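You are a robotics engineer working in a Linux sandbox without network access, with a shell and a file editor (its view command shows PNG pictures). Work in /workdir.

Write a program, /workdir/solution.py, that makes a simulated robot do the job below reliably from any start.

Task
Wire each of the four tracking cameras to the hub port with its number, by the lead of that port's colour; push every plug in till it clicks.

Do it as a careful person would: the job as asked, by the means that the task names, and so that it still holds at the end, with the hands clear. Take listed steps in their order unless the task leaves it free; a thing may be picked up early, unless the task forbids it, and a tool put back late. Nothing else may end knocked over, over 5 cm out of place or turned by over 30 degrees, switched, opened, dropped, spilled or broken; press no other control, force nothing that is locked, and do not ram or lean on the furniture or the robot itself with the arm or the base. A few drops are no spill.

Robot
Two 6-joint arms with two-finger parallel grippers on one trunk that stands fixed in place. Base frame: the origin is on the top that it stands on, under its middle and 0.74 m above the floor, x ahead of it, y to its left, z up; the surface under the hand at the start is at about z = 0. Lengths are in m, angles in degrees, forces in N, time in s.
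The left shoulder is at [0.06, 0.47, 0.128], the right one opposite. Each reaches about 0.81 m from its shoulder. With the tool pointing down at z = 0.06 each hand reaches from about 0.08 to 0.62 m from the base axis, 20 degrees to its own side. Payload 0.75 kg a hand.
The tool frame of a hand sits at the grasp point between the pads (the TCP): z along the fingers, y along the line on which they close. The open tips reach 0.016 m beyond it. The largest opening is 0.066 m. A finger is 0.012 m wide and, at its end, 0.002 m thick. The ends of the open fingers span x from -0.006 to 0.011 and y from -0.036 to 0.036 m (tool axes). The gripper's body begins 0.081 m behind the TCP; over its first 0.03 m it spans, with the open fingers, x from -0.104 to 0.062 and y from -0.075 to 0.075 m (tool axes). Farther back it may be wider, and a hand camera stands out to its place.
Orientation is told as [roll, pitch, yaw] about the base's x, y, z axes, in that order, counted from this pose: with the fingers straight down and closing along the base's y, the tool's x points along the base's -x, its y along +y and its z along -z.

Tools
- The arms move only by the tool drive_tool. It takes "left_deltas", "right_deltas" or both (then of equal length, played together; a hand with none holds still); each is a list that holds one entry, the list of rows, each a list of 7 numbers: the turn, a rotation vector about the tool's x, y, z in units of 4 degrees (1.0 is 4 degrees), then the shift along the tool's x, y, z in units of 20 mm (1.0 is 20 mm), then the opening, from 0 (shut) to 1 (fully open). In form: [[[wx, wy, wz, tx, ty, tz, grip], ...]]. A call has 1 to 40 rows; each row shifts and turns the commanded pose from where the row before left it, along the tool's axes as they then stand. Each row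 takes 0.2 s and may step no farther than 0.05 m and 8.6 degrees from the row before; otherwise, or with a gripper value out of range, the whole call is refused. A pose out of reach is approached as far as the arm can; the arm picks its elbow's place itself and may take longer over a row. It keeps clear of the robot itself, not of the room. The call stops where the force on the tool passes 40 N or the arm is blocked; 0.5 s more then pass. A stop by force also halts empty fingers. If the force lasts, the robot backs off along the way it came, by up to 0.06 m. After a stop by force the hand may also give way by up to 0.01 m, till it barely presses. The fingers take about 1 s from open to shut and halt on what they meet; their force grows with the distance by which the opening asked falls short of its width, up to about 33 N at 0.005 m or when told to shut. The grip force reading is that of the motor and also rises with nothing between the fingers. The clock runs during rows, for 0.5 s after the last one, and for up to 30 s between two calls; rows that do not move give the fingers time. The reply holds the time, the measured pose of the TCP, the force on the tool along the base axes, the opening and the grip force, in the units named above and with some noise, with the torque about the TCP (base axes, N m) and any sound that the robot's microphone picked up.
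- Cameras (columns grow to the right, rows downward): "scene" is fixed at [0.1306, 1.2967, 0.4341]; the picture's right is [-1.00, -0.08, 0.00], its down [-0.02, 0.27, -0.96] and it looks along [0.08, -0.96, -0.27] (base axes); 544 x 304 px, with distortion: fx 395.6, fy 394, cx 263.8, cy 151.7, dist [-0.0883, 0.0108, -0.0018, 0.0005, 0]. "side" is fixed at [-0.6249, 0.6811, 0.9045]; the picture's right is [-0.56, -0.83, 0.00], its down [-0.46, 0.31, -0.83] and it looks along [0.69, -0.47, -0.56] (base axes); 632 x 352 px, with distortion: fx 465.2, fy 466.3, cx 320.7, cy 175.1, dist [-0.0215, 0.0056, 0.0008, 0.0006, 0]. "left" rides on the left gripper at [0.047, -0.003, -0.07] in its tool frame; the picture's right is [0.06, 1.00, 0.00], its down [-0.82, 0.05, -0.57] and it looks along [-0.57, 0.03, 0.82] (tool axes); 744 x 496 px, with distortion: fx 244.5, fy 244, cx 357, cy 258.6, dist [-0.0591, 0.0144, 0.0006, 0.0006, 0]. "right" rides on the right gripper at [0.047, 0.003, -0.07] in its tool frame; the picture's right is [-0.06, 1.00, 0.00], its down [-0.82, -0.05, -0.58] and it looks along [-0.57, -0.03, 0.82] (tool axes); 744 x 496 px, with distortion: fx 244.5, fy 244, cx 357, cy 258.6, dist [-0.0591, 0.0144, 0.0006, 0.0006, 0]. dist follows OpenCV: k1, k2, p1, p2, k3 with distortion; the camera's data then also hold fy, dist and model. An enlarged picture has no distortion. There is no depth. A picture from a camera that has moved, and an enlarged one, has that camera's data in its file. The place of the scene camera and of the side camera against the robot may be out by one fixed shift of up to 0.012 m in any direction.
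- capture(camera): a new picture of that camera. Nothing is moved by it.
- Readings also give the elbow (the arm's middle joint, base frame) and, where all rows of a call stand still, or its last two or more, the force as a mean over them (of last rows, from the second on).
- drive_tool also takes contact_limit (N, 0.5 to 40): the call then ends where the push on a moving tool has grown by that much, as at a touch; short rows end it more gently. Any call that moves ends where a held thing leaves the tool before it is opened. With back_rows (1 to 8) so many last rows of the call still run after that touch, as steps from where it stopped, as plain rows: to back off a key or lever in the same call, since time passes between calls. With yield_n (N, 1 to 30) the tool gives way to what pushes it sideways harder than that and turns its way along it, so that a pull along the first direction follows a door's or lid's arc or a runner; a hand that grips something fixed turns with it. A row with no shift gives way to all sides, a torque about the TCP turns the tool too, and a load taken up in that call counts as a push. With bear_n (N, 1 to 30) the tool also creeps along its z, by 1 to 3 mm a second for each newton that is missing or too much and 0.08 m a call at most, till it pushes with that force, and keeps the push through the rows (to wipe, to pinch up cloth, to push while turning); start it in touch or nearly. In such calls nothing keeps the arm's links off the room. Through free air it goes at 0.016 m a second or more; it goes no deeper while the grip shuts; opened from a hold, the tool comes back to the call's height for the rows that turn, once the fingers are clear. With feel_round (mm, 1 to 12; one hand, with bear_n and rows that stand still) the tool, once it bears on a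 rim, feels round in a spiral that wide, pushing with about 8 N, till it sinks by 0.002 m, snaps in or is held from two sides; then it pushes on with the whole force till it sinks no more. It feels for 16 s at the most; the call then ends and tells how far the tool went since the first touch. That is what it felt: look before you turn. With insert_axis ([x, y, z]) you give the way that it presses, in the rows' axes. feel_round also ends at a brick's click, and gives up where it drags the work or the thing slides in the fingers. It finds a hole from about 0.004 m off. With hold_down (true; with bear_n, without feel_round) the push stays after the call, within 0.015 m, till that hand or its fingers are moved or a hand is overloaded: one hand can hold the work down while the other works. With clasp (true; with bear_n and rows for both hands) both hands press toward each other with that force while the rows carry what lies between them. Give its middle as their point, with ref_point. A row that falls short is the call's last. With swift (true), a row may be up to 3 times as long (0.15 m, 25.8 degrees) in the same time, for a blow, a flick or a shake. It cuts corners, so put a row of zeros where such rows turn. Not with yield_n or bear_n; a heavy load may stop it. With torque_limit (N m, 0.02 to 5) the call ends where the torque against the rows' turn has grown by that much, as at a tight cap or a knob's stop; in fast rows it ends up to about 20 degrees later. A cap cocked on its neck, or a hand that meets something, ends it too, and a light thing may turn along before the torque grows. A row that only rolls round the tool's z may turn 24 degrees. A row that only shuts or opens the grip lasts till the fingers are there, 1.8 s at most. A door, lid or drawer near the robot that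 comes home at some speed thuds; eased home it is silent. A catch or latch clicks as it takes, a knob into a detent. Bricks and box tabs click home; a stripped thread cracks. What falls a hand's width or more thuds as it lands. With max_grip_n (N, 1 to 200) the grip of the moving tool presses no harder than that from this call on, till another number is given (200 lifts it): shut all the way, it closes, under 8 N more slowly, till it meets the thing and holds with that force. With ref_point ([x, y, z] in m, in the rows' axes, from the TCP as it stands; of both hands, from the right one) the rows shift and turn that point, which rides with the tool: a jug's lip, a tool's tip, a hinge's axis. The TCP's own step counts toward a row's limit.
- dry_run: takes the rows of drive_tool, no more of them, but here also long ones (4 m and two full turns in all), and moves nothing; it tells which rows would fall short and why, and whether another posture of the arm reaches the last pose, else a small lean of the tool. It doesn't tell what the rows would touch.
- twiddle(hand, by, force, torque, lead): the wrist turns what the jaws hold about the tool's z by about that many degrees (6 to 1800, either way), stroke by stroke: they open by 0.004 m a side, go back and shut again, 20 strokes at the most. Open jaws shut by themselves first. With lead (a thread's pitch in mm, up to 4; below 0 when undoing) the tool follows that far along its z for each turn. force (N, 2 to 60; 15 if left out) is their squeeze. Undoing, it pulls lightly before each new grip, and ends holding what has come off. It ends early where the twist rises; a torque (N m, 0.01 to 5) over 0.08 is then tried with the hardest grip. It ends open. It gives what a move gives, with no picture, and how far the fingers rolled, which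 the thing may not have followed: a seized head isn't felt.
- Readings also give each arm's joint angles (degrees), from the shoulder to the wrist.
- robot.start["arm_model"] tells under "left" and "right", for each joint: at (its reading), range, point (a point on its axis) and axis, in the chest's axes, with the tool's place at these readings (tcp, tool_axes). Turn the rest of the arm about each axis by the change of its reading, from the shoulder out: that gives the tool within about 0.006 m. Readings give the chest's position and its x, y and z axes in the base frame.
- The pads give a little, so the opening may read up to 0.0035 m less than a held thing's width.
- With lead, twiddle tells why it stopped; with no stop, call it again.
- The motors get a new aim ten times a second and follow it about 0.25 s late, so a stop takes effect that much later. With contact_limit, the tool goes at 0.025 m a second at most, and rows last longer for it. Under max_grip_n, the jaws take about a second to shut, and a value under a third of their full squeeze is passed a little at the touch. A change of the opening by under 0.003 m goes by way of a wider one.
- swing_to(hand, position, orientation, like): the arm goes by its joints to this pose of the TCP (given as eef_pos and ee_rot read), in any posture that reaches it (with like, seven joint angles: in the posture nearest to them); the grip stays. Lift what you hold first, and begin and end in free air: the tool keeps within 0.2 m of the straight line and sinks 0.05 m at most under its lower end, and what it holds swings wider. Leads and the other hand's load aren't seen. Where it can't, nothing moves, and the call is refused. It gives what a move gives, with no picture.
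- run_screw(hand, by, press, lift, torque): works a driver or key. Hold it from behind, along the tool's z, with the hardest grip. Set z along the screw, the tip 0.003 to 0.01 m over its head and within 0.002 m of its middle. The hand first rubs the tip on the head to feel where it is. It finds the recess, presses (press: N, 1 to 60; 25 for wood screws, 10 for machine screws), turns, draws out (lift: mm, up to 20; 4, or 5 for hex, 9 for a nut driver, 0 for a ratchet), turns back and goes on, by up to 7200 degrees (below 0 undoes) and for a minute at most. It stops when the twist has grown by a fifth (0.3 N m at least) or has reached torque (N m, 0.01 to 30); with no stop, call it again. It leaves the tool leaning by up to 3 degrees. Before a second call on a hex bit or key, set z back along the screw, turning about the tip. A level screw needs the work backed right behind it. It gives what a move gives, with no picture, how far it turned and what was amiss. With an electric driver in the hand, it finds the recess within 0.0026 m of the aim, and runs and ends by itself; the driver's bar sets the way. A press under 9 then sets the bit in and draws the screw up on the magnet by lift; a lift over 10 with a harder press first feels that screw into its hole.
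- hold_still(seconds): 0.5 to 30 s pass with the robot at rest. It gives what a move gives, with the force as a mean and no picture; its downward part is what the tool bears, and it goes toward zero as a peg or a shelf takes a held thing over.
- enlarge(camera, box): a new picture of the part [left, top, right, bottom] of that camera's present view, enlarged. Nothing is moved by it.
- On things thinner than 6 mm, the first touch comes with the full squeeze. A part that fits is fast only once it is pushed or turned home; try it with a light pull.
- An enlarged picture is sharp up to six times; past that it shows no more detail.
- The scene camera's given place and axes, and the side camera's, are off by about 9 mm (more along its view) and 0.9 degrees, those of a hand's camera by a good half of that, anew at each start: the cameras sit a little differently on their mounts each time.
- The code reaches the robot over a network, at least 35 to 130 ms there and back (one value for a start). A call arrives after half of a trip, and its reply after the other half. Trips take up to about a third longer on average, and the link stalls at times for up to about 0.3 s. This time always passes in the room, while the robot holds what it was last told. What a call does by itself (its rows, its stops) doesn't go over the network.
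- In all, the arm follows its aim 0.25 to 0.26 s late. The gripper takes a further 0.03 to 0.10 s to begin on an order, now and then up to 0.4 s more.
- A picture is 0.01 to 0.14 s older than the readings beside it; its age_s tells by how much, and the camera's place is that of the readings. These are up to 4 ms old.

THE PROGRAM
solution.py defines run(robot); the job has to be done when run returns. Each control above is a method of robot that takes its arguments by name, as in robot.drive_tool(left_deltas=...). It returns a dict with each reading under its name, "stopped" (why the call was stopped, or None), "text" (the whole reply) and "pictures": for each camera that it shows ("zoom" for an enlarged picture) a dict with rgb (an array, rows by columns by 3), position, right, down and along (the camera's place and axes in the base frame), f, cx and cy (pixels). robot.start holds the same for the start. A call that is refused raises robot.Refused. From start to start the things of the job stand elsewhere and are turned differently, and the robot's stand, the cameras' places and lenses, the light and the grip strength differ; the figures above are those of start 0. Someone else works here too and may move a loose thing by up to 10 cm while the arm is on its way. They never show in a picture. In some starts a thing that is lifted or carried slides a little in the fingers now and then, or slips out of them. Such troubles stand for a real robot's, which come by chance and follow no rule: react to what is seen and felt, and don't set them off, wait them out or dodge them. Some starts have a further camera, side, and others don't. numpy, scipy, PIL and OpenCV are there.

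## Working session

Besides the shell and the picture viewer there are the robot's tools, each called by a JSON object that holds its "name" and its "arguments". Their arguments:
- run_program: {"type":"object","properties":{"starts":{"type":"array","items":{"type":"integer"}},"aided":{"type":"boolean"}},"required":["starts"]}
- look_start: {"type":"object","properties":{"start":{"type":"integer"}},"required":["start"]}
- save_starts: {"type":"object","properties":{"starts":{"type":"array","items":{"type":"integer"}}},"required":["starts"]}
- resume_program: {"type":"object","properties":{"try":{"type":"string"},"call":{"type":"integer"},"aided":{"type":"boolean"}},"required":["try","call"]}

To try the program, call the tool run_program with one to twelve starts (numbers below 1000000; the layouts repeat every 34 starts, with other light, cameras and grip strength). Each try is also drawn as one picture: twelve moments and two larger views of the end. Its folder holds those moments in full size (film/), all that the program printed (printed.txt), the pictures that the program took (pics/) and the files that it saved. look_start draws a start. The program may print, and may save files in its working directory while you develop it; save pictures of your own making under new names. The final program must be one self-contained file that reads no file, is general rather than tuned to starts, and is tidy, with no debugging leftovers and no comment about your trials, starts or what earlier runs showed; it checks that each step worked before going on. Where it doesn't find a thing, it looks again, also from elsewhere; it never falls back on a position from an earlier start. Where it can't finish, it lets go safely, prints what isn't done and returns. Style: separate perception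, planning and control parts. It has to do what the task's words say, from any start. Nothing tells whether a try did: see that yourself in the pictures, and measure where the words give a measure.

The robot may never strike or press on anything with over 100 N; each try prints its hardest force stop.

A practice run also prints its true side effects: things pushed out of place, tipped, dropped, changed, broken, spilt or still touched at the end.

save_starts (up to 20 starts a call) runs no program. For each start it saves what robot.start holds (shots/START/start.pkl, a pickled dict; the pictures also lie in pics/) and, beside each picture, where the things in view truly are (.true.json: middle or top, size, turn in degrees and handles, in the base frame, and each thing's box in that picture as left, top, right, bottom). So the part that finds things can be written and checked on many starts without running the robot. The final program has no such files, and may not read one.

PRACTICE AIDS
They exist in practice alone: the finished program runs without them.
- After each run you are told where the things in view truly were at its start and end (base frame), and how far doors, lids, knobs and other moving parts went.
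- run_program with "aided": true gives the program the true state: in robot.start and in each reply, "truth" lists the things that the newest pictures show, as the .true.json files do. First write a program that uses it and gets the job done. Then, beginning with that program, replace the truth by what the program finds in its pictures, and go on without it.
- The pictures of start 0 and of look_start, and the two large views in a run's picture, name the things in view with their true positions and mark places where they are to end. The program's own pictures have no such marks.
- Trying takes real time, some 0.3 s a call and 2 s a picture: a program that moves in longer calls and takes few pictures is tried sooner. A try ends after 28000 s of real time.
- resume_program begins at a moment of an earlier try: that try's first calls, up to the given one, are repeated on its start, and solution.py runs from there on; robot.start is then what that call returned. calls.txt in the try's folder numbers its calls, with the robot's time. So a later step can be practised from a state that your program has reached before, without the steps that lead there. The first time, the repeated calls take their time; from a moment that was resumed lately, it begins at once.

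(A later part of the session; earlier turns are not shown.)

{"name": "run_program", "arguments": {"starts": [1,0,3,19]}}

```text
start 1: the program ran to its end; ended at 887 s after 698 calls; force stops 0; side effects: none; picture: runs/018_start1/film.png
truly, at the start (base frame, m): blue lead middle [0.194, -0.16, 0.005]; blue plug middle [0.191, 0.158, 0.008], turned -10.0 degrees; blue plug middle [0.243, -0.477, 0.008], turned -169.0 degrees; red lead middle [0.149, -0.022, 0.003]; red plug middle [0.124, 0.296, 0.008], turned 3.0 degrees; red plug middle [0.166, -0.34, 0.008], turned -177.0 degrees; green lead middle [0.3, 0.088, 0.003]; green plug middle [0.293, 0.409, 0.008], turned 1.0 degrees; green plug middle [0.309, -0.233, 0.008], turned -179.0 degrees; yellow lead middle [0.359, -0.059, 0.003]; yellow plug middle [0.366, 0.263, 0.008], turned -1.0 degrees; yellow plug middle [0.351, -0.38, 0.008], turned 179.0 degrees
truly, at the end (base frame, m): blue lead middle [0.197, -0.167, 0.014]; blue plug middle [0.361, -0.105, 0.034], turned -90.0 degrees; blue plug middle [0.361, -0.245, 0.034], turned -90.0 degrees; red lead middle [0.207, 0.082, 0.016]; red plug middle [0.361, 0.185, 0.034], turned -91.0 degrees; red plug middle [0.361, 0.045, 0.034], turned -89.0 degrees; green lead middle [0.219, 0.141, 0.013]; green plug middle [0.361, 0.315, 0.034], turned -90.0 degrees; green plug middle [0.361, -0.055, 0.034], turned -90.0 degrees; yellow lead middle [0.221, -0.172, 0.014]; yellow plug middle [0.361, -0.005, 0.034], turned -91.0 degrees; yellow plug middle [0.361, -0.375, 0.034], turned -90.0 degrees
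{'search': 1, 'take': 41, 'down': 19, 'dry': 23, 'in': 8, 'heldfail': 1, 'miss': 1, 'short': 2, 'dryno': 9, 'gripfail': 1, 'pull': 1}

start 0: the program ran to its end; ended at 532 s after 373 calls; force stops 0; side effects: none; picture: runs/018_start0/film.png
truly, at the start (base frame, m): blue lead middle [0.161, -0.041, 0.003]; blue plug middle [0.189, 0.279, 0.008], turned -3.0 degrees; blue plug middle [0.127, -0.361, 0.008], turned 174.0 degrees; red lead middle [0.22, 0.048, 0.003]; red plug middle [0.201, 0.369, 0.008], turned 14.0 degrees; red plug middle [0.228, -0.274, 0.008], turned -178.0 degrees; green lead middle [0.314, 0.147, 0.003]; green plug middle [0.339, 0.467, 0.008], turned -4.0 degrees; green plug middle [0.291, -0.175, 0.008], turned 176.0 degrees; yellow lead middle [0.328, -0.023, 0.003]; yellow plug middle [0.355, 0.298, 0.008], turned -5.0 degrees; yellow plug middle [0.299, -0.343, 0.008], turned 175.0 degrees
truly, at the end (base frame, m): blue lead middle [0.3, 0.003, 0.018]; blue plug middle [0.411, -0.005, 0.034], turned -91.0 degrees; blue plug middle [0.411, -0.145, 0.034], turned -91.0 degrees; red lead middle [0.25, 0.215, 0.013]; red plug middle [0.411, 0.285, 0.034], turned -90.0 degrees; red plug middle [0.412, 0.145, 0.034], turned -90.0 degrees; green lead middle [0.272, 0.216, 0.013]; green plug middle [0.411, 0.415, 0.034], turned -90.0 degrees; green plug middle [0.411, 0.045, 0.034], turned -90.0 degrees; yellow lead middle [0.276, -0.066, 0.014]; yellow plug middle [0.411, 0.095, 0.034], turned -91.0 degrees; yellow plug middle [0.411, -0.275, 0.034], turned -90.0 degrees
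{'search': 1, 'take': 18, 'in': 8, 'dry': 10, 'miss': 2, 'short': 1, 'heldfail': 2, 'down': 4}

start 3: the program ran to its end; ended at 794 s after 550 calls; force stops 0; side effects: none; picture: runs/018_start3/film.png
truly, at the start (base frame, m): blue lead middle [0.05, 0.012, 0.003]; blue plug middle [0.0, 0.329, 0.008], turned 9.0 degrees; blue plug middle [0.099, -0.306, 0.008], turned -171.0 degrees; red lead middle [0.124, 0.011, 0.003]; red plug middle [0.107, 0.332, 0.008], turned 3.0 degrees; red plug middle [0.144, -0.309, 0.008], turned -177.0 degrees; green lead middle [0.271, 0.135, 0.003]; green plug middle [0.241, 0.454, 0.008], turned 6.0 degrees; green plug middle [0.304, -0.186, 0.008], turned -174.0 degrees; yellow lead middle [0.245, -0.066, 0.003]; yellow plug middle [0.22, 0.253, 0.008], turned 9.0 degrees; yellow plug middle [0.243, -0.387, 0.008], turned 179.0 degrees
truly, at the end (base frame, m): blue lead middle [0.19, 0.015, 0.015]; blue plug middle [0.311, -0.005, 0.034], turned -91.0 degrees; blue plug middle [0.311, -0.144, 0.034], turned -91.0 degrees; red lead middle [0.156, 0.182, 0.014]; red plug middle [0.311, 0.284, 0.034], turned -88.0 degrees; red plug middle [0.311, 0.145, 0.034], turned -90.0 degrees; green lead middle [0.215, 0.175, 0.023]; green plug middle [0.311, 0.415, 0.034], turned -89.0 degrees; green plug middle [0.311, 0.045, 0.035], turned -90.0 degrees; yellow lead middle [0.176, -0.073, 0.012]; yellow plug middle [0.311, 0.096, 0.034], turned -92.0 degrees; yellow plug middle [0.311, -0.275, 0.034], turned -90.0 degrees
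{'search': 1, 'take': 34, 'down': 11, 'dry': 43, 'dryno': 3, 'in': 8, 'pull': 2, 'heldfail': 1, 'gripfail': 1}

start 19: the program ran to its end; ended at 857 s after 598 calls; force stops 1, the hardest at 40 N; side effects: none; picture: runs/018_start19/film.png
truly, at the start (base frame, m): blue lead middle [0.182, -0.049, 0.011]; blue plug middle [0.198, 0.265, 0.009], turned -77.0 degrees; blue plug middle [0.152, -0.361, 0.009], turned -3.0 degrees; red lead middle [0.182, 0.079, 0.003]; red plug middle [0.177, 0.397, 0.008], turned -7.0 degrees; red plug middle [0.184, -0.24, 0.008], turned 174.0 degrees; green lead middle [0.334, 0.17, 0.003]; green plug middle [0.303, 0.487, 0.008], turned 6.0 degrees; green plug middle [0.351, -0.149, 0.008], turned -177.0 degrees; yellow lead middle [0.307, -0.098, 0.004]; yellow plug middle [0.321, 0.223, 0.008], turned 3.0 degrees; yellow plug middle [0.28, -0.417, 0.008], turned 175.0 degrees
truly, at the end (base frame, m): blue lead middle [0.217, -0.119, 0.016]; blue plug middle [0.361, -0.055, 0.034], turned 89.0 degrees; blue plug middle [0.36, -0.194, 0.034], turned 88.0 degrees; red lead middle [0.2, 0.176, 0.014]; red plug middle [0.361, 0.235, 0.034], turned -91.0 degrees; red plug middle [0.361, 0.096, 0.034], turned -92.0 degrees; green lead middle [0.24, 0.132, 0.015]; green plug middle [0.361, 0.365, 0.034], turned -90.0 degrees; green plug middle [0.361, -0.005, 0.034], turned -89.0 degrees; yellow lead middle [0.236, -0.119, 0.014]; yellow plug middle [0.36, 0.046, 0.034], turned -91.0 degrees; yellow plug middle [0.361, -0.325, 0.034], turned -90.0 degrees
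{'search': 2, 'take': 31, 'down': 10, 'dry': 57, 'dryno': 43, 'pull': 2, 'in': 9, 'forcestop': 1, 'miss': 2, 'short': 2, 'heldfail': 3, 'cameout': 1}
```

```bash
cd /workdir && ls && wc -l src/*.py && ls runs | tail -20 && cat dbg.py | head -150
```

```text
_lib.py
build.py
dbg.py
dev.py
exp_base.py
geo.py
m1.py
m2.py
mk.py
mont.py
pics
runs
shots
show.py
solution.py
src
start0
t1.py
t10.py
t11.py
t12.py
t13.py
t14.py
t2.py
t3.py
t4.py
t5.py
t6.py
t7.py
t8.py
t9.py
tr.sh
v
x1.py
x2.py
x3.py
x4.py
x5.py
x6.py
x7.py
x8.py
   88 src/a_head.py
  149 src/b_view.py
  115 src/c_socket.py
  236 src/d_plug.py
   43 src/e_finger.py
  116 src/f_reach.py
  111 src/g_room.py
  204 src/h_plan.py
  147 src/k_hand.py
  245 src/m_skills.py
  222 src/p_job.py
 1676 total
012_start1
012_start19
012_start2
012_start4
013_start1
013_start19
013_start2
013_start4
014_start0
014_start1
014_start19
014_start3
015_start0
016_start0
016_start3
017_start19
018_start0
018_start1
018_start19
018_start3


# ---- development only
import pickle as _pk, functools as _ft, traceback as _tb, time as _tm
_LOG=[]; _T=[]; _NOW=[0.0]; _CALL=[0]
def D(T): return '%s %s'%(np.round(T[:3,3]*1000,1).tolist(),np.round(Rotation.from_matrix(T[:3,:3]).as_euler('xyz',degrees=True),0).astype(int).tolist())
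def say(*a): _T.append('%5.0f c%-3d '%(_NOW[0],_CALL[0])+' '.join(str(x) for x in a))
def keep(tag,**kw):
    for k,v in kw.items():
        if isinstance(v,View):
            kw[k]=dict(pose=v.pose,n=getattr(v,'n',None),hand=getattr(v,'hand',None))
    _LOG.append((tag,kw))
def dump():
    _pk.dump(_LOG,open('log.pkl','wb')); open('trace.txt','w').write('\n'.join(_T)+'\n')
def after(owner,name):
    def deco(f):
        g=getattr(owner,name) if owner else globals()[name]
        def w(*a,**k):
            r=g(*a,**k); f(r,*a,**k); return r
        if owner: setattr(owner,name,w)
        else: globals()[name]=w
    return deco
def G(g): return 'grasp(%d,%d,%d)'%(g.yaw,g.pitch,g.roll)
_N=[0]; _STAT={}
def stat(k): _STAT[k]=_STAT.get(k,0)+1
@after(Hand,'look')
def _(v,h,*a,**k):
    _CALL[0]+=1; v.n=_N[0]; v.hand=h.name; _N[0]+=1; keep('look',view=v,tool=h.tool,opening=h.opening)
@after(Hand,'read')
def _(r,h,reply):
    _NOW[0]=reply['time']; _CALL[0]+=('arm_model' not in reply)
    extra=[l for l in reply['text'].split('\n') if not l.startswith(('left_','right_','chest','time','left joints','right joints','stops so far'))]
    t=' | '.join(extra)
    t=re.sub(r'the force on the tool changed by as much.*','LIMIT',t); t=re.sub(r'\(the readings are from.*','',t); t=t.replace('hand out of reach, approached as far as the arm can','OUT')
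    if extra and 'arm_model' not in reply: say('    !',h.name,t[:200])
    if 'OUT' in t: stat('out')
    if 'passed its limit' in t or 'blocked' in t: stat('forcestop')
@after(Hand,'move')
def _(r,h,*tools,**k):
    if not r and 'contact_limit' not in k: say('    ! move short',h.name,D(h.tool),'wanted',D(tools[-1])); stat('short')
@after(Hand,'calibrate')
def _(r,h,v): say('calib',h.name,r,D(inverse(h.told_mount)@h.mount))
@after(None,'find_sockets')
def _(r,v,*a,**k):
    say('  sockets #%d'%v.n,[(c[0],int(T[0,3]*1000),int(T[1,3]*1000),int(T[2,3]*1000)) for c,T in r])
    for c,T in r: keep('socket',view=v,socket=T)
@after(None,'loose_plugs')
def _(r,t,*a):
    say('  loose #%d'%t.view.n,[(p.colour[0],round(float(p.score),2),int(p.pose[0,3]*1000),int(p.pose[1,3]*1000),int(heading(p.pose))) for p in r])
@after(None,'measure_lying')
def _(r,v,c,g,w): keep('plug',view=v,plug=r[0],colour=c,guess=g,kind='lying'); say('  lying #%d'%v.n,c,D(r[0]),round(r[1],2))
@after(None,'surroundings')
def _(r,v,c,p):
    if any(r): say('    covered' if r[0] else '    crowded')
@after(None,'measure_held')
def _(r,v,c,g):
    keep('plug',view=v,plug=g if r is None else r,colour=c,guess=g,kind='held')
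    if r is None: say('  held NOT FOUND #%d'%v.n); stat('heldfail')
    else: say('  held #%d change'%v.n,D(inverse(g)@r))
@after(Entry,'sight')
def _(r,e,p):
    keep('socket',view=_LOG[[i for i,l in enumerate(_LOG) if l[0]=='look'][-1]][1]['view'],socket=e.seen)
    say('  sight',r,'off',np.round(e.offset()*1000,1).tolist(),'sock',D(e.seen),'held',D(e.held))
@after(Entry,'line_up')
def _(r,e): say('  lined',r,np.round(e.offset()*1000,1).tolist())
@after(Hand,'bear')
def _(r,h,way,f,*a,**k): say('  bear',f,h.clicked,h.reply[h.name+'_wrist_force'],'spare',int(1000*h.arm.spare_reach(h.tool)))
@after(Entry,'push_home')
def _(r,e):
    say('  home',r,np.round(e.offset()*1000,1).tolist())
    stat('in' if r else 'miss')
@after(None,'seen_empty')
def _(r,v,c,s,slack):
    if slack<0.02 and r is not None: say('  STILL EMPTY'); stat('notsit')
@after(Hand,'could_go')
def _(r,h,tools): _CALL[0]+=1; stat('dry'); r or stat('dryno')
@after(Planner,'pull')
def _(r,pl,plug,pieces): say(' pull',len(pieces),None if r is None else (r[0].name,G(r[1]),D(r[2]),np.round(r[3],2).tolist())); stat('pull')
@after(None,'pull_lead')
def _(r,*a):
    say('  pulled',r)
    if not r: stat('pullfail')
@after(None,'sight_piece')
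def _(r,v,c,p): say('  piece #%d'%v.n,None if r is None else D(r))
@after(Job,'inspect')
def _(r,j): say('INSPECTED',r); r or stat('cameout')
@after(None,'close_in')
def _(r,h,rail,p,g): say('  closed in',r,np.round((h.tool-g.tool(p.pose,0,p.crowded))[:3,3]*1000,1).tolist())
@after(Hand,'set_opening')
def _(r,h,o):
    if o==0: say('  shut',h.opening)
@after(None,'grip_plug')
def _(r,h,p,g):
    if not r: say('  GRIP FAILED'); stat('gripfail')
@after(None,'set_down')
def _(r,h,t): say('  set down',D(t)); stat('down')
@after(Planner,'shift')
def _(r,pl,plug,*a): say(' shift',None if r is None else (r[0].name,G(r[1]),D(r[2])))
@after(Planner,'next_task')
def _(r,pl,*a):
    if r: say('TASK',r[0].colour,'socket y',int(r[0].rough[1,3]*1000),'plug',D(r[1].pose),'gap',int(1000*pl.rail.gap(r[1].pose[:3,3])),'tries',r[0].tries,'hidden'*r[1].hidden)
@after(Job,'search')
def _(r,j,o): say('SEARCHED',j.missing()); stat('search')
_take=Job.take
def _take2(j,h,s,p,g,room):
    say(' take',h.name,G(g),'clear',round(1000*j.planner.clearance(h.arm,g,p.pose))); stat('take'); return _take(j,h,s,p,g,room)
Job.take=_take2
_run=run
def run(robot):
    try: _run(robot)
    except Exception: say(_tb.format_exc()); print(_tb.format_exc()[-600:])
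    finally: print(_STAT); dump()
```

```bash
cd /workdir && cat src/g_room.py src/h_plan.py
```

```text
# ------------------------------------------------------------------------ the things on the table

class Socket:
    """A socket: where it roughly is, and where each hand has seen it from close by."""

    def __init__(self, colour, rough):
        self.colour, self.rough = colour, rough
        self.close = {}
        self.filled = False
        self.tries = self.fumbles = 0

    def level(self, name):
        """Its pose for a hand, upright and square to the rail."""
        return pose(self.close.get(name, self.rough)[:3, 3], self.rough[:3, :3])


class Plug:
    """A loose plug as last seen; a hidden one is known only by its lead running out of sight."""

    def __init__(self, colour, place, score, hidden=False):
        self.colour, self.pose, self.score, self.hidden = colour, place, score, hidden
        self.covered = self.crowded = False


class Rail:
    """The row of cameras and the hub, put together from pictures of their sockets."""

    def __init__(self, pictures):
        """`pictures` holds, for each picture, its camera's place and its (colour, pose) finds."""
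        groups = [np.array([socket[:3, 3] for _, socket in finds]) for _, finds in pictures]
        spread = np.vstack([group - group.mean(axis=0) for group in groups])
        slope = spread[:, 0] @ spread[:, 1] / (spread[:, 1] @ spread[:, 1] + 1e-3)
        turn = rot("z", -np.degrees(np.arctan(slope)))
        self.frame = pose(np.vstack(groups).mean(axis=0), turn)
        self.sockets = []
        for _, colour, place in sorted((np.linalg.norm(socket[:3, 3] - eye), colour, tuple(socket[:3, 3]))
                                       for eye, finds in pictures for colour, socket in finds):
            known = self.of(colour)
            if len(known) < 2 and all(abs(s.rough[1, 3] - place[1]) > 0.07 for s in known):
                self.sockets.append(Socket(colour, pose(place, turn)))

    def of(self, colour):
        return sorted((s for s in self.sockets if s.colour == colour), key=lambda s: s.rough[1, 3])

    def gap(self, points):
        """How far points lie in front of the sockets."""
        return -apply(inverse(self.frame), points)[..., 0]

    def face_x(self, y):
        origin, normal = self.frame[:3, 3], self.frame[:3, 0]
        return origin[0] - (y - origin[1]) * normal[1] / normal[0]

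    def keep_off(self, tool):
        return shifted(tool, -max(CARRY_GAP - self.gap(tool[:3, 3]), 0) * self.frame[:3, 0])


def gripper_points(opening):
    """Points on the outside of the gripper, in the tool frame."""
    half = opening / 2
    sections = np.array([(-0.003, 0.008, half + 0.003, 0.0165), (-0.015, 0.015, half + 0.018, -0.015),
                         (-0.028, 0.025, half + 0.034, -0.045)])
    sections = np.vstack([np.linspace(a, b, 4) for a, b in zip(sections, sections[1:])]
                         + [[(-0.022, 0.022, 0.075, z) for z in (-0.078, -0.1)],
                            [(-0.104, -0.06, 0.024, z) for z in (-0.081, -0.125)],
                            [(0.04, 0.062, 0.02, -0.06), (-0.04, 0.04, 0.04, -0.16)]])
    return np.array([(x, y, z) for front, back, side, z in sections
                     for x in np.linspace(front, back, 3) for y in np.linspace(-side, side, 5)])


class Room:
    """What a gripper has to keep clear of: the rail, plugs already in, and the robot's own body."""

    ELBOW_ROOM = 0.235      # from a foot's axis; farther out the body is in no grasp's way

    def __init__(self, rail, arms):
        self.rail = rail
        self.feet = np.array([arm.shoulder[:2] for arm in arms])
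        self.posts = [(np.zeros(2), 0.04, 0.6)]
        for foot in self.feet:
            self.posts += [(foot, 0.105, 0.011), (foot, 0.085, 0.15)]

    def foot_distance(self, places):
        return np.linalg.norm(np.asarray(places)[..., None, :2] - self.feet, axis=-1).min(axis=-1)

    def body_distance(self, places):
        """How far places are from the axis of a foot, or from the slimmer trunk between them."""
        trunk = np.linalg.norm(np.asarray(places)[..., :2], axis=-1) + 0.045
        return np.minimum(self.foot_distance(places), trunk)

    def openness(self, places):
        """How far places lie within the part of the table where plugs are easy to take."""
        return np.minimum(self.body_distance(places) - self.ELBOW_ROOM,
                          self.rail.gap(places) - CARRY_GAP + 0.01)

    def toward_body(self, place):
        axes = np.vstack([self.feet, (0, 0)]) - place[:2]
        return unit([*axes[np.argmin(np.linalg.norm(axes, axis=1))], 0])

    def clearance(self, name, tool, opening):
        points = apply(tool, gripper_points(opening))
        gaps = [np.maximum(np.linalg.norm(points[:, :2] - middle, axis=1) - radius, points[:, 2] - top)
                for middle, radius, top in self.posts]
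        for socket in self.rail.sockets:
            local = apply(inverse(socket.level(name)), points)
            boxes = [((0.05, 0, 0.015), (0.05, 0.075, 0.06))]
            if socket.filled:
                boxes.append(((-0.03, 0, 0), (0.03, 0.009, 0.008)))
            gaps += [np.max(np.abs(local - middle) - half, axis=1) for middle, half in boxes]
        return float(np.min(gaps))


# ------------------------------------------------------------------------ grasps

HOVER = 0.07            # height over a grasp from which the plug is first looked at
STAND_OFF = 0.042       # from a plug's nose to its socket, where lining up begins
CARRY_GAP = 0.11        # least distance from the rail at which a plug is carried or put down
LEAD_SPAN = 0.56        # how far apart a lead's plugs may be without a pull
ENTRY_PITCHES = (25, 31, 19, 37, 42)


class Grasp:
    """A way to hold a lying plug: by its sides (yaw 0 or 180) or end to end (yaw 90 or -90).

    End to end, the fingertips rest on the metal tip and the boot and pinch the top of the body.
    That needs no room beside the plug, and a change of pitch to `release_pitch` rolls it over.
    """

    def __init__(self, yaw, pitch, roll=0.0, release_pitch=None):
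        self.yaw, self.pitch, self.roll = yaw, pitch, roll
        self.release_pitch = pitch if release_pitch is None else release_pitch
        self.endwise = abs(yaw) == 90
        self.width = BODY[0] if self.endwise else BODY[1]
        self.opening = self.width + (0.011 if self.endwise else 0.013)
        self.cost = abs(pitch - 25) / 25 + abs(roll) / 20 + 1.5 * self.endwise

    def tool(self, plug, lift=0.0, shallow=False):
        """The tool's pose at the grasp, or `lift` before it on the way in."""
        yaw = heading(plug) + self.yaw
        turn = tool_turn(yaw, self.pitch, self.roll)
        tips = np.array([(x, side * (self.opening / 2 + 0.002), 0.0165)
                         for x in (-0.003, 0.008) for side in (-1, 1)])
        middle = (0.003, 0, 0.0165) if self.endwise else (-0.0005, 0, 0.0135)
        depth = -0.004 if self.endwise else 0.002 if shallow and not self.roll else 0.006
        down = tool_turn(yaw, 0, self.roll)[:, 2]
        sink = (np.min((tips - middle) @ turn[2]) + depth) / -down[2]
        way_in = tool_turn(yaw, self.pitch / 3, self.roll)[:, 2]
        return pose(plug[:3, 3] - turn @ middle + sink * down - lift * way_in, turn)

    def released(self):
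        return Grasp(self.yaw, self.release_pitch)


def seated(socket, gap=-TIP[0]):
    """The pose of a plug whose nose is `gap` short of a socket; all the way in by default."""
    return socket @ pose((-gap - NOSE, 0, 0))


class Planner:
    """Chooses hands, grasps and places to put plugs down."""

    def __init__(self, rail, arms, clear_of_body):
        """`clear_of_body(arm, tools)` asks the robot whether it can go through these poses."""
        self.rail, self.arms, self.room = rail, arms, Room(rail, arms)
        self.clear_of_body = clear_of_body
        self.entries = {}

    def entry_options(self, socket):
        """The arms and pitches that push a plug into a socket without stretching needlessly."""
        if socket not in self.entries:
            options = []
            for arm, pitch in itertools.product(self.arms, ENTRY_PITCHES):
                tools = [Grasp(0, pitch).tool(seated(socket.rough, gap))
                         for gap in (-0.02, STAND_OFF + 0.02)]
                if arm.reaches(*tools):
                    options.append((arm.spare_reach(tools[0]), arm, pitch))
            enough = min(0.035, max((spare for spare, _, _ in options), default=0) - 0.008)
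            self.entries[socket] = [(arm, pitch) for spare, arm, pitch in options if spare >= enough]
        return self.entries[socket]

    def clearance(self, arm, grasp, plug):
        return min(self.room.clearance(arm.name, grasp.tool(plug, lift), grasp.opening)
                   for lift in (0, 0.03))

    def feasible(self, arm, grasp, plug, spare=0.0, room=0.014):
        """Whether an arm can make a grasp, with so much reach and room to spare."""
        tool = grasp.tool(plug)
        return (arm.spare_reach(tool) >= spare and self.clearance(arm, grasp, plug) >= room
                and arm.reaches(tool, arm.drawn_in(grasp.tool(plug, HOVER))))

    def allowed(self, arm, grasp, plug, margin=0.008):
        """Whether the robot, which keeps clear of its own body, lets an arm make a grasp."""
        if self.room.body_distance(plug[:3, 3]) > Room.ELBOW_ROOM:
            return True
        nearer = shifted(plug, margin * self.room.toward_body(plug[:3, 3]))
        return self.clear_of_body(arm, [grasp.tool(nearer, lift) for lift in (HOVER, 0.03, -0.005)])

    def direct(self, plug, socket, spare=0.0):
        """The arm and grasp that take a plug straight to its socket, or None."""
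        if on_side(plug):
            return None
        options = [(arm, Grasp(0, pitch, roll)) for arm, pitch in self.entry_options(socket)
                   for roll in ((0,) if spare else (0, 9, -9, 17, -17))]
        for arm, grasp in sorted(options, key=lambda option: option[1].cost):
            tool = grasp.tool(plug)
            if (arm.spare_reach(tool) >= spare and abs(arm.angles(tool)[0]) < 150
                    and self.feasible(arm, grasp, plug, spare, 0.014 + spare / 2)
                    and self.allowed(arm, grasp, plug)):
                return arm, grasp
        return None

    def shift(self, plug, socket, other_end):
        """The arm, grasp and place that bring a plug to where it can be taken directly, or None."""
        if on_side(plug):
            grasps = [Grasp(yaw, pitch, release_pitch=release) for yaw in (90, -90)
                      for pitch, release in ((-15, 42), (40, -17))]
        else:
            grasps = [Grasp(yaw, pitch, roll) for yaw in (0, 180) for pitch in (25, 10, 38, -10)
                      for roll in (0, 15, -15)]
            grasps += [Grasp(yaw, pitch) for yaw in (90, -90) for pitch in (28, 36, 15)]

        def cost(option):
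            short = (0.004 if option[1].endwise else 0.016) - self.clearance(*option, plug)
            return option[1].cost + (4 + 300 * short if short > 0 else 0)

        options = [(arm, grasp) for arm in self.arms for grasp in grasps
                   if self.feasible(arm, grasp, plug, room=-0.015 if grasp.endwise else 0.004)]
        options = (option for option in sorted(options, key=cost) if self.allowed(*option, plug))
        for arm, grasp in itertools.islice(options, 6):
            spot = self.spot(arm, grasp, plug, socket, other_end)
            if spot is not None:
                return arm, grasp, spot
        return None

    def pull(self, plug, pieces):
        """The arm, grasp, piece of cable and step that draw a plug into the open, or None."""
        steps = np.array([length * rot("z", yaw)[:, 0] for yaw in range(0, 360, 15)
                          for length in np.arange(0.07, 0.2, 0.02)])
        grasps = [Grasp(yaw, pitch, roll) for roll in (0, 15, -15) for pitch in (10, -10, 25)
                  for yaw in (0, 180)]
        for piece in sorted(pieces, key=lambda piece: distance(piece, plug)):
            if not 0.04 < distance(piece, plug) < 0.25:
                continue
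            merit = (np.minimum(self.room.openness(plug[:3, 3] + steps), 0.01)
                     + np.minimum(self.room.openness(piece[:3, 3] + steps), 0)
                     - 0.1 * np.linalg.norm(steps, axis=1))
            drawing = unit(steps) @ unit((piece - plug)[:3, 3]) > 0.4
            for grasp, arm in itertools.product(grasps, self.arms):
                if self.feasible(arm, grasp, piece, room=0.025) and self.allowed(arm, grasp, piece, 0.015):
                    for step in steps[drawing][np.argsort(-merit[drawing])]:
                        if self.feasible(arm, grasp, shifted(piece, step)):
                            return arm, grasp, piece, step
        return None

    def spot(self, arm, grasp, plug, socket, other_end, around=None, clutter=()):
        """The best place to put down a plug taken from `plug`; near `around`, if that is given."""
        if around is None:
            x, y, yaw = np.meshgrid(np.arange(0.12, 0.45, 0.02), np.arange(-0.5, 0.5, 0.02),
                                    heading(plug) * np.array([1, 0.67, 0.33, 0]))
        else:
            steps = np.arange(-0.048, 0.0481, 0.008)
            x, y, yaw = np.meshgrid(around[0, 3] + steps, around[1, 3] + steps, heading(around))
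        places, yaw = np.c_[x.ravel(), y.ravel(), np.full(x.size, plug[2, 3])], yaw.ravel()
        way = np.linalg.norm(places - (plug if around is None else around)[:3, 3], axis=1)
        cost = way + 0.0005 * np.abs(yaw - heading(plug)) + 0.2 * crowding(places, yaw, clutter)
        if other_end is not None:
            cost += 5 * np.maximum(np.linalg.norm(places - other_end, axis=1) - LEAD_SPAN + 0.04, 0)
        free = (self.room.openness(places) > 0) & ((way > 0.05) | (around is not None))
        taken_at, release = arm.angles(grasp.tool(plug))[0], grasp.released()
        for i in np.flatnonzero(free)[np.argsort(cost[free])]:
            spot = pose(places[i], rot("z", yaw[i]))
            tool = release.tool(spot)
            if (arm.spare_reach(tool) > 0.01 and abs(arm.angles(tool)[0] - taken_at) < 135
                    and self.direct(spot, socket, 0.035 if around is None else 0.02)
                    and self.feasible(arm, release, spot)):
                return spot
        return None

    def next_task(self, plugs, most_tries):
        """The socket to fill next, its plug and where that lead's other end is; or None.

        Plugs near the rail go first, while no plug that is in hangs over them. A lead is stiff, so
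        of its two ends the one goes first whose move shoves the other one less.
        """
        tasks = []
        for colour in COLOURS:
            sockets = self.rail.of(colour)
            empty = [s for s in sockets if not s.filled]
            loose = sorted((p for p in plugs if p.colour == colour), key=lambda p: -p.score)
            loose = sorted(loose[:len(empty)], key=lambda p: p.pose[1, 3])
            if len(loose) == 1:
                empty = [min(empty, key=lambda s: distance(s.rough, loose[0].pose))]
            for socket, plug in zip(empty, loose):
                ends = [p.pose for p in loose if p is not plug] + [s.rough for s in sockets if s.filled]
                shove = (distance(ends[0], plug.pose) - distance(ends[0], socket.rough)
                         if len(loose) == 2 else 0)
                place = plug.pose[:3, 3]
                cost = (min(self.rail.gap(place), self.room.body_distance(place) - 0.06, 0.15)
                        + 0.25 * max(shove, 0) + 0.3 * (plug.covered or plug.hidden)
                        + 0.05 * max(socket.tries - 3, 0))
                if socket.tries < most_tries:
                    tasks.append((cost, socket, plug, ends[0][:3, 3] if ends else None))
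        return min(tasks, key=lambda task: task[0])[1:] if tasks else None


def crowding(places, yaws, clutter):
    """How much other leads would be in the way of a plug at each place, from 0 to 1."""
    if not len(clutter):
        return np.zeros(len(places))
    off = (clutter[None, ::2] - places[:, None])[..., :2]
    cos, sin = np.cos(np.radians(yaws))[:, None], np.sin(np.radians(yaws))[:, None]
    along, across = cos * off[..., 0] + sin * off[..., 1], cos * off[..., 1] - sin * off[..., 0]
    nearest = np.hypot(np.maximum(np.abs(along) - 0.02, 0), across).min(axis=1)
    return np.clip((0.03 - nearest) / 0.02, 0, 1)
```

```bash
cd /workdir && cat src/m_skills.py
```

```text
# ------------------------------------------------------------------------ looking for things

def look_down(hand, room, x, y):
    """A picture from above of the table round a place, or of as near it as the hand gets."""
    place = np.array([x, y, 0.22])
    out = (place - hand.arm.shoulder)[:2]
    if np.linalg.norm(out) < 0.2:
        yaw = np.degrees(np.arctan2(out[1], out[0]))
    else:
        yaw = 0.5 * np.degrees(np.arctan2(out[1], x + 0.2))
    ahead, past = rot("z", yaw)[:, 0], -0.04
    while room.body_distance(place + past * ahead) < 0.2:
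        past += 0.01
    pitch = max(np.degrees(np.arctan2(0.05 - past, 0.29)) - 5, -22)
    hand.travel(pose(place + past * ahead, tool_turn(yaw, pitch)))
    return hand.look()


def map_round(view, place, half_size):
    """The table round a lying plug's place."""
    return TableMap(view, pose(place - BODY[2] / 2 * UP), (half_size, half_size))


def loose_plugs(table, rail, colours):
    """The plugs that lie on a map, without those that are plugged in."""
    plugs, eye = [], table.view.eye
    for colour in colours:
        taken = [seated(s.rough)[:3, 3] - eye for s in rail.of(colour) if s.filled]
        for score, place in table.plugs(colour):
            sight = unit(place[:3, 3] - eye)
            gap = rail.gap(place[:3, 3])
            if (gap > (-0.025 if score > 0.82 else 0.02)
                    and all(np.linalg.norm(np.cross(sight, way)) > 0.035 for way in taken)):
                plugs.append(Plug(colour, place, score))
    return plugs


def hidden_plugs(table, room, colours):
    """Where leads on a map run up to an arm's foot, which may hide their plugs."""
    plugs = []
    for colour in colours:
        places = table.lead(colour)
        places = places[room.foot_distance(places) < 0.135]
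        if len(places) > 20:
            nearest = places[np.argmin(room.foot_distance(places))]
            plugs.append(Plug(colour, pose((*nearest[:2], BODY[2] / 2)), 0.3, hidden=True))
    return plugs


def sight_plug(view, rail, plug, radius):
    """Bring a plug up to date from a close picture; False if that doesn't show it."""
    finds = loose_plugs(map_round(view, plug.pose[:3, 3], radius), rail, [plug.colour])
    for find in sorted(finds, key=lambda find: 2 * distance(find.pose, plug.pose) - find.score):
        fitted, seen = measure_lying(view, plug.colour, find.pose, on_side(plug.pose))
        if seen > 0.4:
            plug.pose, plug.score = fitted, 1 + seen
            plug.covered, plug.crowded = surroundings(view, plug.colour, fitted)
            return True
    return False


def sight_piece(view, colour, piece):
    """The piece of cable that a close picture shows nearest to where one was seen, or None."""
    table = TableMap(view, shifted(piece, -CABLE / 2 * UP), (0.045, 0.045))
    found = min(table.pieces(colour), key=lambda other: distance(other, piece), default=None)
    if found is not None and found[:3, 0] @ piece[:3, 0] < 0:
        found = found @ pose(turn=rot("z", 180))
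    return found


def seen_empty(view, colour, place, slack):
    """The pose of an empty socket that a picture shows within `slack` of a pose, or None."""
    faces = [place @ pose((x, 0, 0)) for x in np.arange(-slack, slack + 0.001, 0.01)]
    finds = find_sockets(view, faces, slack + 0.03, slack + 0.02, [colour])
    return finds[0][1] if finds else None


def sight_socket(hand, socket, pitch):
    """Measure a socket from where the hand will line a plug up with it; False if it isn't seen."""
    hand.grip = 1.0
    for gap, lift in ((0.04, 0.025), (0.08, 0.045)):
        hand.travel(shifted(Grasp(0, pitch).tool(seated(socket.rough, gap)), lift * UP))
        found = seen_empty(hand.look(), socket.colour, socket.rough, 0.03)
        if found is not None:
            fitted, seen = fit_socket(hand.look(found[:3, 3], 250), socket.colour, found,
                                      [0.01] * 3 + [5] * 3)
            socket.close[hand.name] = fitted if seen.mean() > 0.6 else found
            return True
    return False


# ------------------------------------------------------------------------ taking and putting down

def descend(hand, grasp, place, shallow=False):
    """Bring the open fingers down round a plug or a cable; False if they don't get there."""
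    for lift in (0.018, 0.009):
        goal = grasp.tool(place, lift, shallow)
        hand.move(goal, step=0.01, rest=0)
        if np.linalg.norm((hand.tool - goal)[:2, 3]) > 0.003:
            hand.move(grasp.tool(place, lift - 0.002, shallow), rest=0)
    if distance(hand.tool, goal) > 0.009:
        return False
    hand.lower(grasp.tool(place, -0.005 if grasp.endwise else -0.002, shallow))
    return True


def close_in(hand, rail, plug, grasp):
    """Bring the open fingers round a plug from the hover; False if that fails."""
    hand.move(grasp.tool(plug.pose, 0.028))
    before = plug.pose
    return (sight_plug(hand.look(plug.pose[:3, 3], 420), rail, plug, 0.045)
            and distance(before, plug.pose) < 0.015 and on_side(before) == on_side(plug.pose)
            and descend(hand, grasp, plug.pose, plug.crowded))


def grip_plug(hand, plug, grasp):
    """Shut the fingers and lift; False if they don't hold the plug."""
    hand.set_opening(0)
    narrow = not grasp.endwise and hand.opening < grasp.width - 0.0022
    if narrow and hand.opening > BODY[2] - 0.003:
        plug.pose = pose(plug.pose[:3, 3], rot("z", heading(plug.pose)) @ rot("x", 90))
    if narrow or not -0.005 < hand.opening - grasp.width < 0.0015:
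        hand.set_opening(grasp.opening)
    hand.back_away(0.04)
    return hand.holds()


def set_down(hand, tool):
    """Lower what the hand holds from above a pose until it rests, and let go."""
    for lift in (0.02, 0.012):
        hand.move(shifted(tool, lift * UP), step=0.02, rest=0)
    hand.lower(shifted(tool, -0.002 * UP))
    hand.set_opening(hand.opening + 0.013)
    hand.back_away()


def pull_lead(hand, colour, piece, grasp, step):
    """Take a lead by a piece of its cable and draw it along by a step; False if that fails."""
    hand.grip = grasp.opening / FULL_OPENING
    for lift in (HOVER, 0.028):
        hand.travel(grasp.tool(piece, lift))
        piece = sight_piece(hand.look(), colour, piece)
        if piece is None:
            return False
    if not descend(hand, grasp, piece):
        return False
    hand.set_opening(0)
    start, held = hand.tool, 0.001 < hand.opening < CABLE + 0.002
    if held and hand.move(shifted(start, 0.02 * UP), shifted(start, step + 0.02 * UP), step=0.015):
        set_down(hand, shifted(start, step + 0.004 * UP))
        return True
    hand.set_opening(grasp.opening)
    hand.back_away()
    return False


# ------------------------------------------------------------------------ plugging in

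class Entry:
    """One go at pushing a held plug into its socket."""

    def __init__(self, hand, socket, held):
        self.hand, self.colour, self.held = hand, socket.colour, held
        self.seen = socket.close[hand.name]
        self.mouth = self.seen[:3, 3]
        self.level = rot("z", (heading(self.seen) + heading(socket.rough)) / 2)
        self.way = self.level[:, 0]

    def nose(self):
        return apply(self.hand.tool @ self.held, (NOSE, 0, 0))

    def offset(self):
        """How far the nose is in, left of and above the socket's middle."""
        return (self.nose() - self.mouth) @ self.level

    def tool(self, gap):
        return pose(self.mouth - gap * self.way, self.seen[:3, :3]) @ inverse(
            self.held @ pose((NOSE, 0, 0)))

    def sight(self, plug_too):
        """Measure the socket against the plug; False if the plug is not made out."""
        hand = self.hand
        view = hand.look(apply(hand.tool @ self.held, (0.012, 0, 0)), 300)
        if plug_too:
            plug = measure_held(view, self.colour, hand.tool @ self.held)
            if plug is None:
                return False
            self.held = inverse(hand.tool) @ plug
        fitted, seen = fit_socket(view, self.colour, self.seen, [0.0015, 0.004, 0.004, 0.5, 0.5, 0.5],
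                                  0.003, hidden_by_hand(view, hand.tool @ self.held))
        if seen[:, :2].sum() > 1.5 and seen[:, 2:].sum() > 1.5:
            self.seen = pose(fitted[:3, 3], self.seen[:3, :3])
            # The readings tilt what the camera sees; the socket's true axis is level.
            self.mouth = self.nose() - self.level @ apply(inverse(self.seen), self.nose())
        return True

    def has_room(self):
        """Whether the plug, as it is held, goes home before the fingers meet the socket's face."""
        ahead = apply(inverse(self.held), gripper_points(self.hand.opening))
        return (ahead[ahead[:, 2] < 0.08, 0].max() < BODY[0] / 2 - 0.002
                and self.hand.arm.spare_reach(self.tool(-TIP[0])) > -0.012)

    def line_up(self):
        """Bring the nose from the stand-off to just before the socket; False if that fails."""
        if not self.sight(True) or not self.has_room():
            return False
        self.hand.move(self.tool(0.03), step=0.01)
        if not self.sight(True) or not self.has_room():
            return False
        self.hand.move(self.tool(0.016), step=0.01)
        self.sight(False)
        for gap in (0.011, 0.008, 0.006, 0.0045, 0.0035, 0.003, 0.0025):
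            self.hand.move(self.tool(gap), step=0.01, rest=0)
            if gap < 0.005 and np.linalg.norm(self.offset()[1:]) < 0.0009:
                break
        return self.hand.holds()

    def push_home(self):
        """Push the plug in, feeling for the opening, until it clicks; False if it doesn't."""
        self.hand.clicked = False
        for force in (16, 22):
            self.hand.bear(self.way, force, 2, feel_round=3)
            if self.hand.clicked or self.offset()[0] < TIP[0] / 3:
                break
        return self.hand.clicked and self.offset()[0] > TIP[0] / 2


def plug_in(hand, rail, socket, grasp):
    """Carry a held plug to its socket and push it home; if that fails, it stays in the hand."""
    entry = Entry(hand, socket, inverse(Grasp(0, grasp.pitch).tool(np.eye(4))))
    if not hand.carry(entry.tool(STAND_OFF), rail):
        return False
    for _ in range(3):
        if not entry.line_up():
            return False
        if entry.push_home():
            hand.set_opening(hand.opening + 0.014)
            hand.back_away()
            return seen_empty(hand.look(), socket.colour, entry.seen, 0.01) is None
        hand.move(shifted(hand.tool, -(STAND_OFF + entry.offset()[0]) * entry.way), step=0.006)
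        if not hand.holds():
            break
    return False
```

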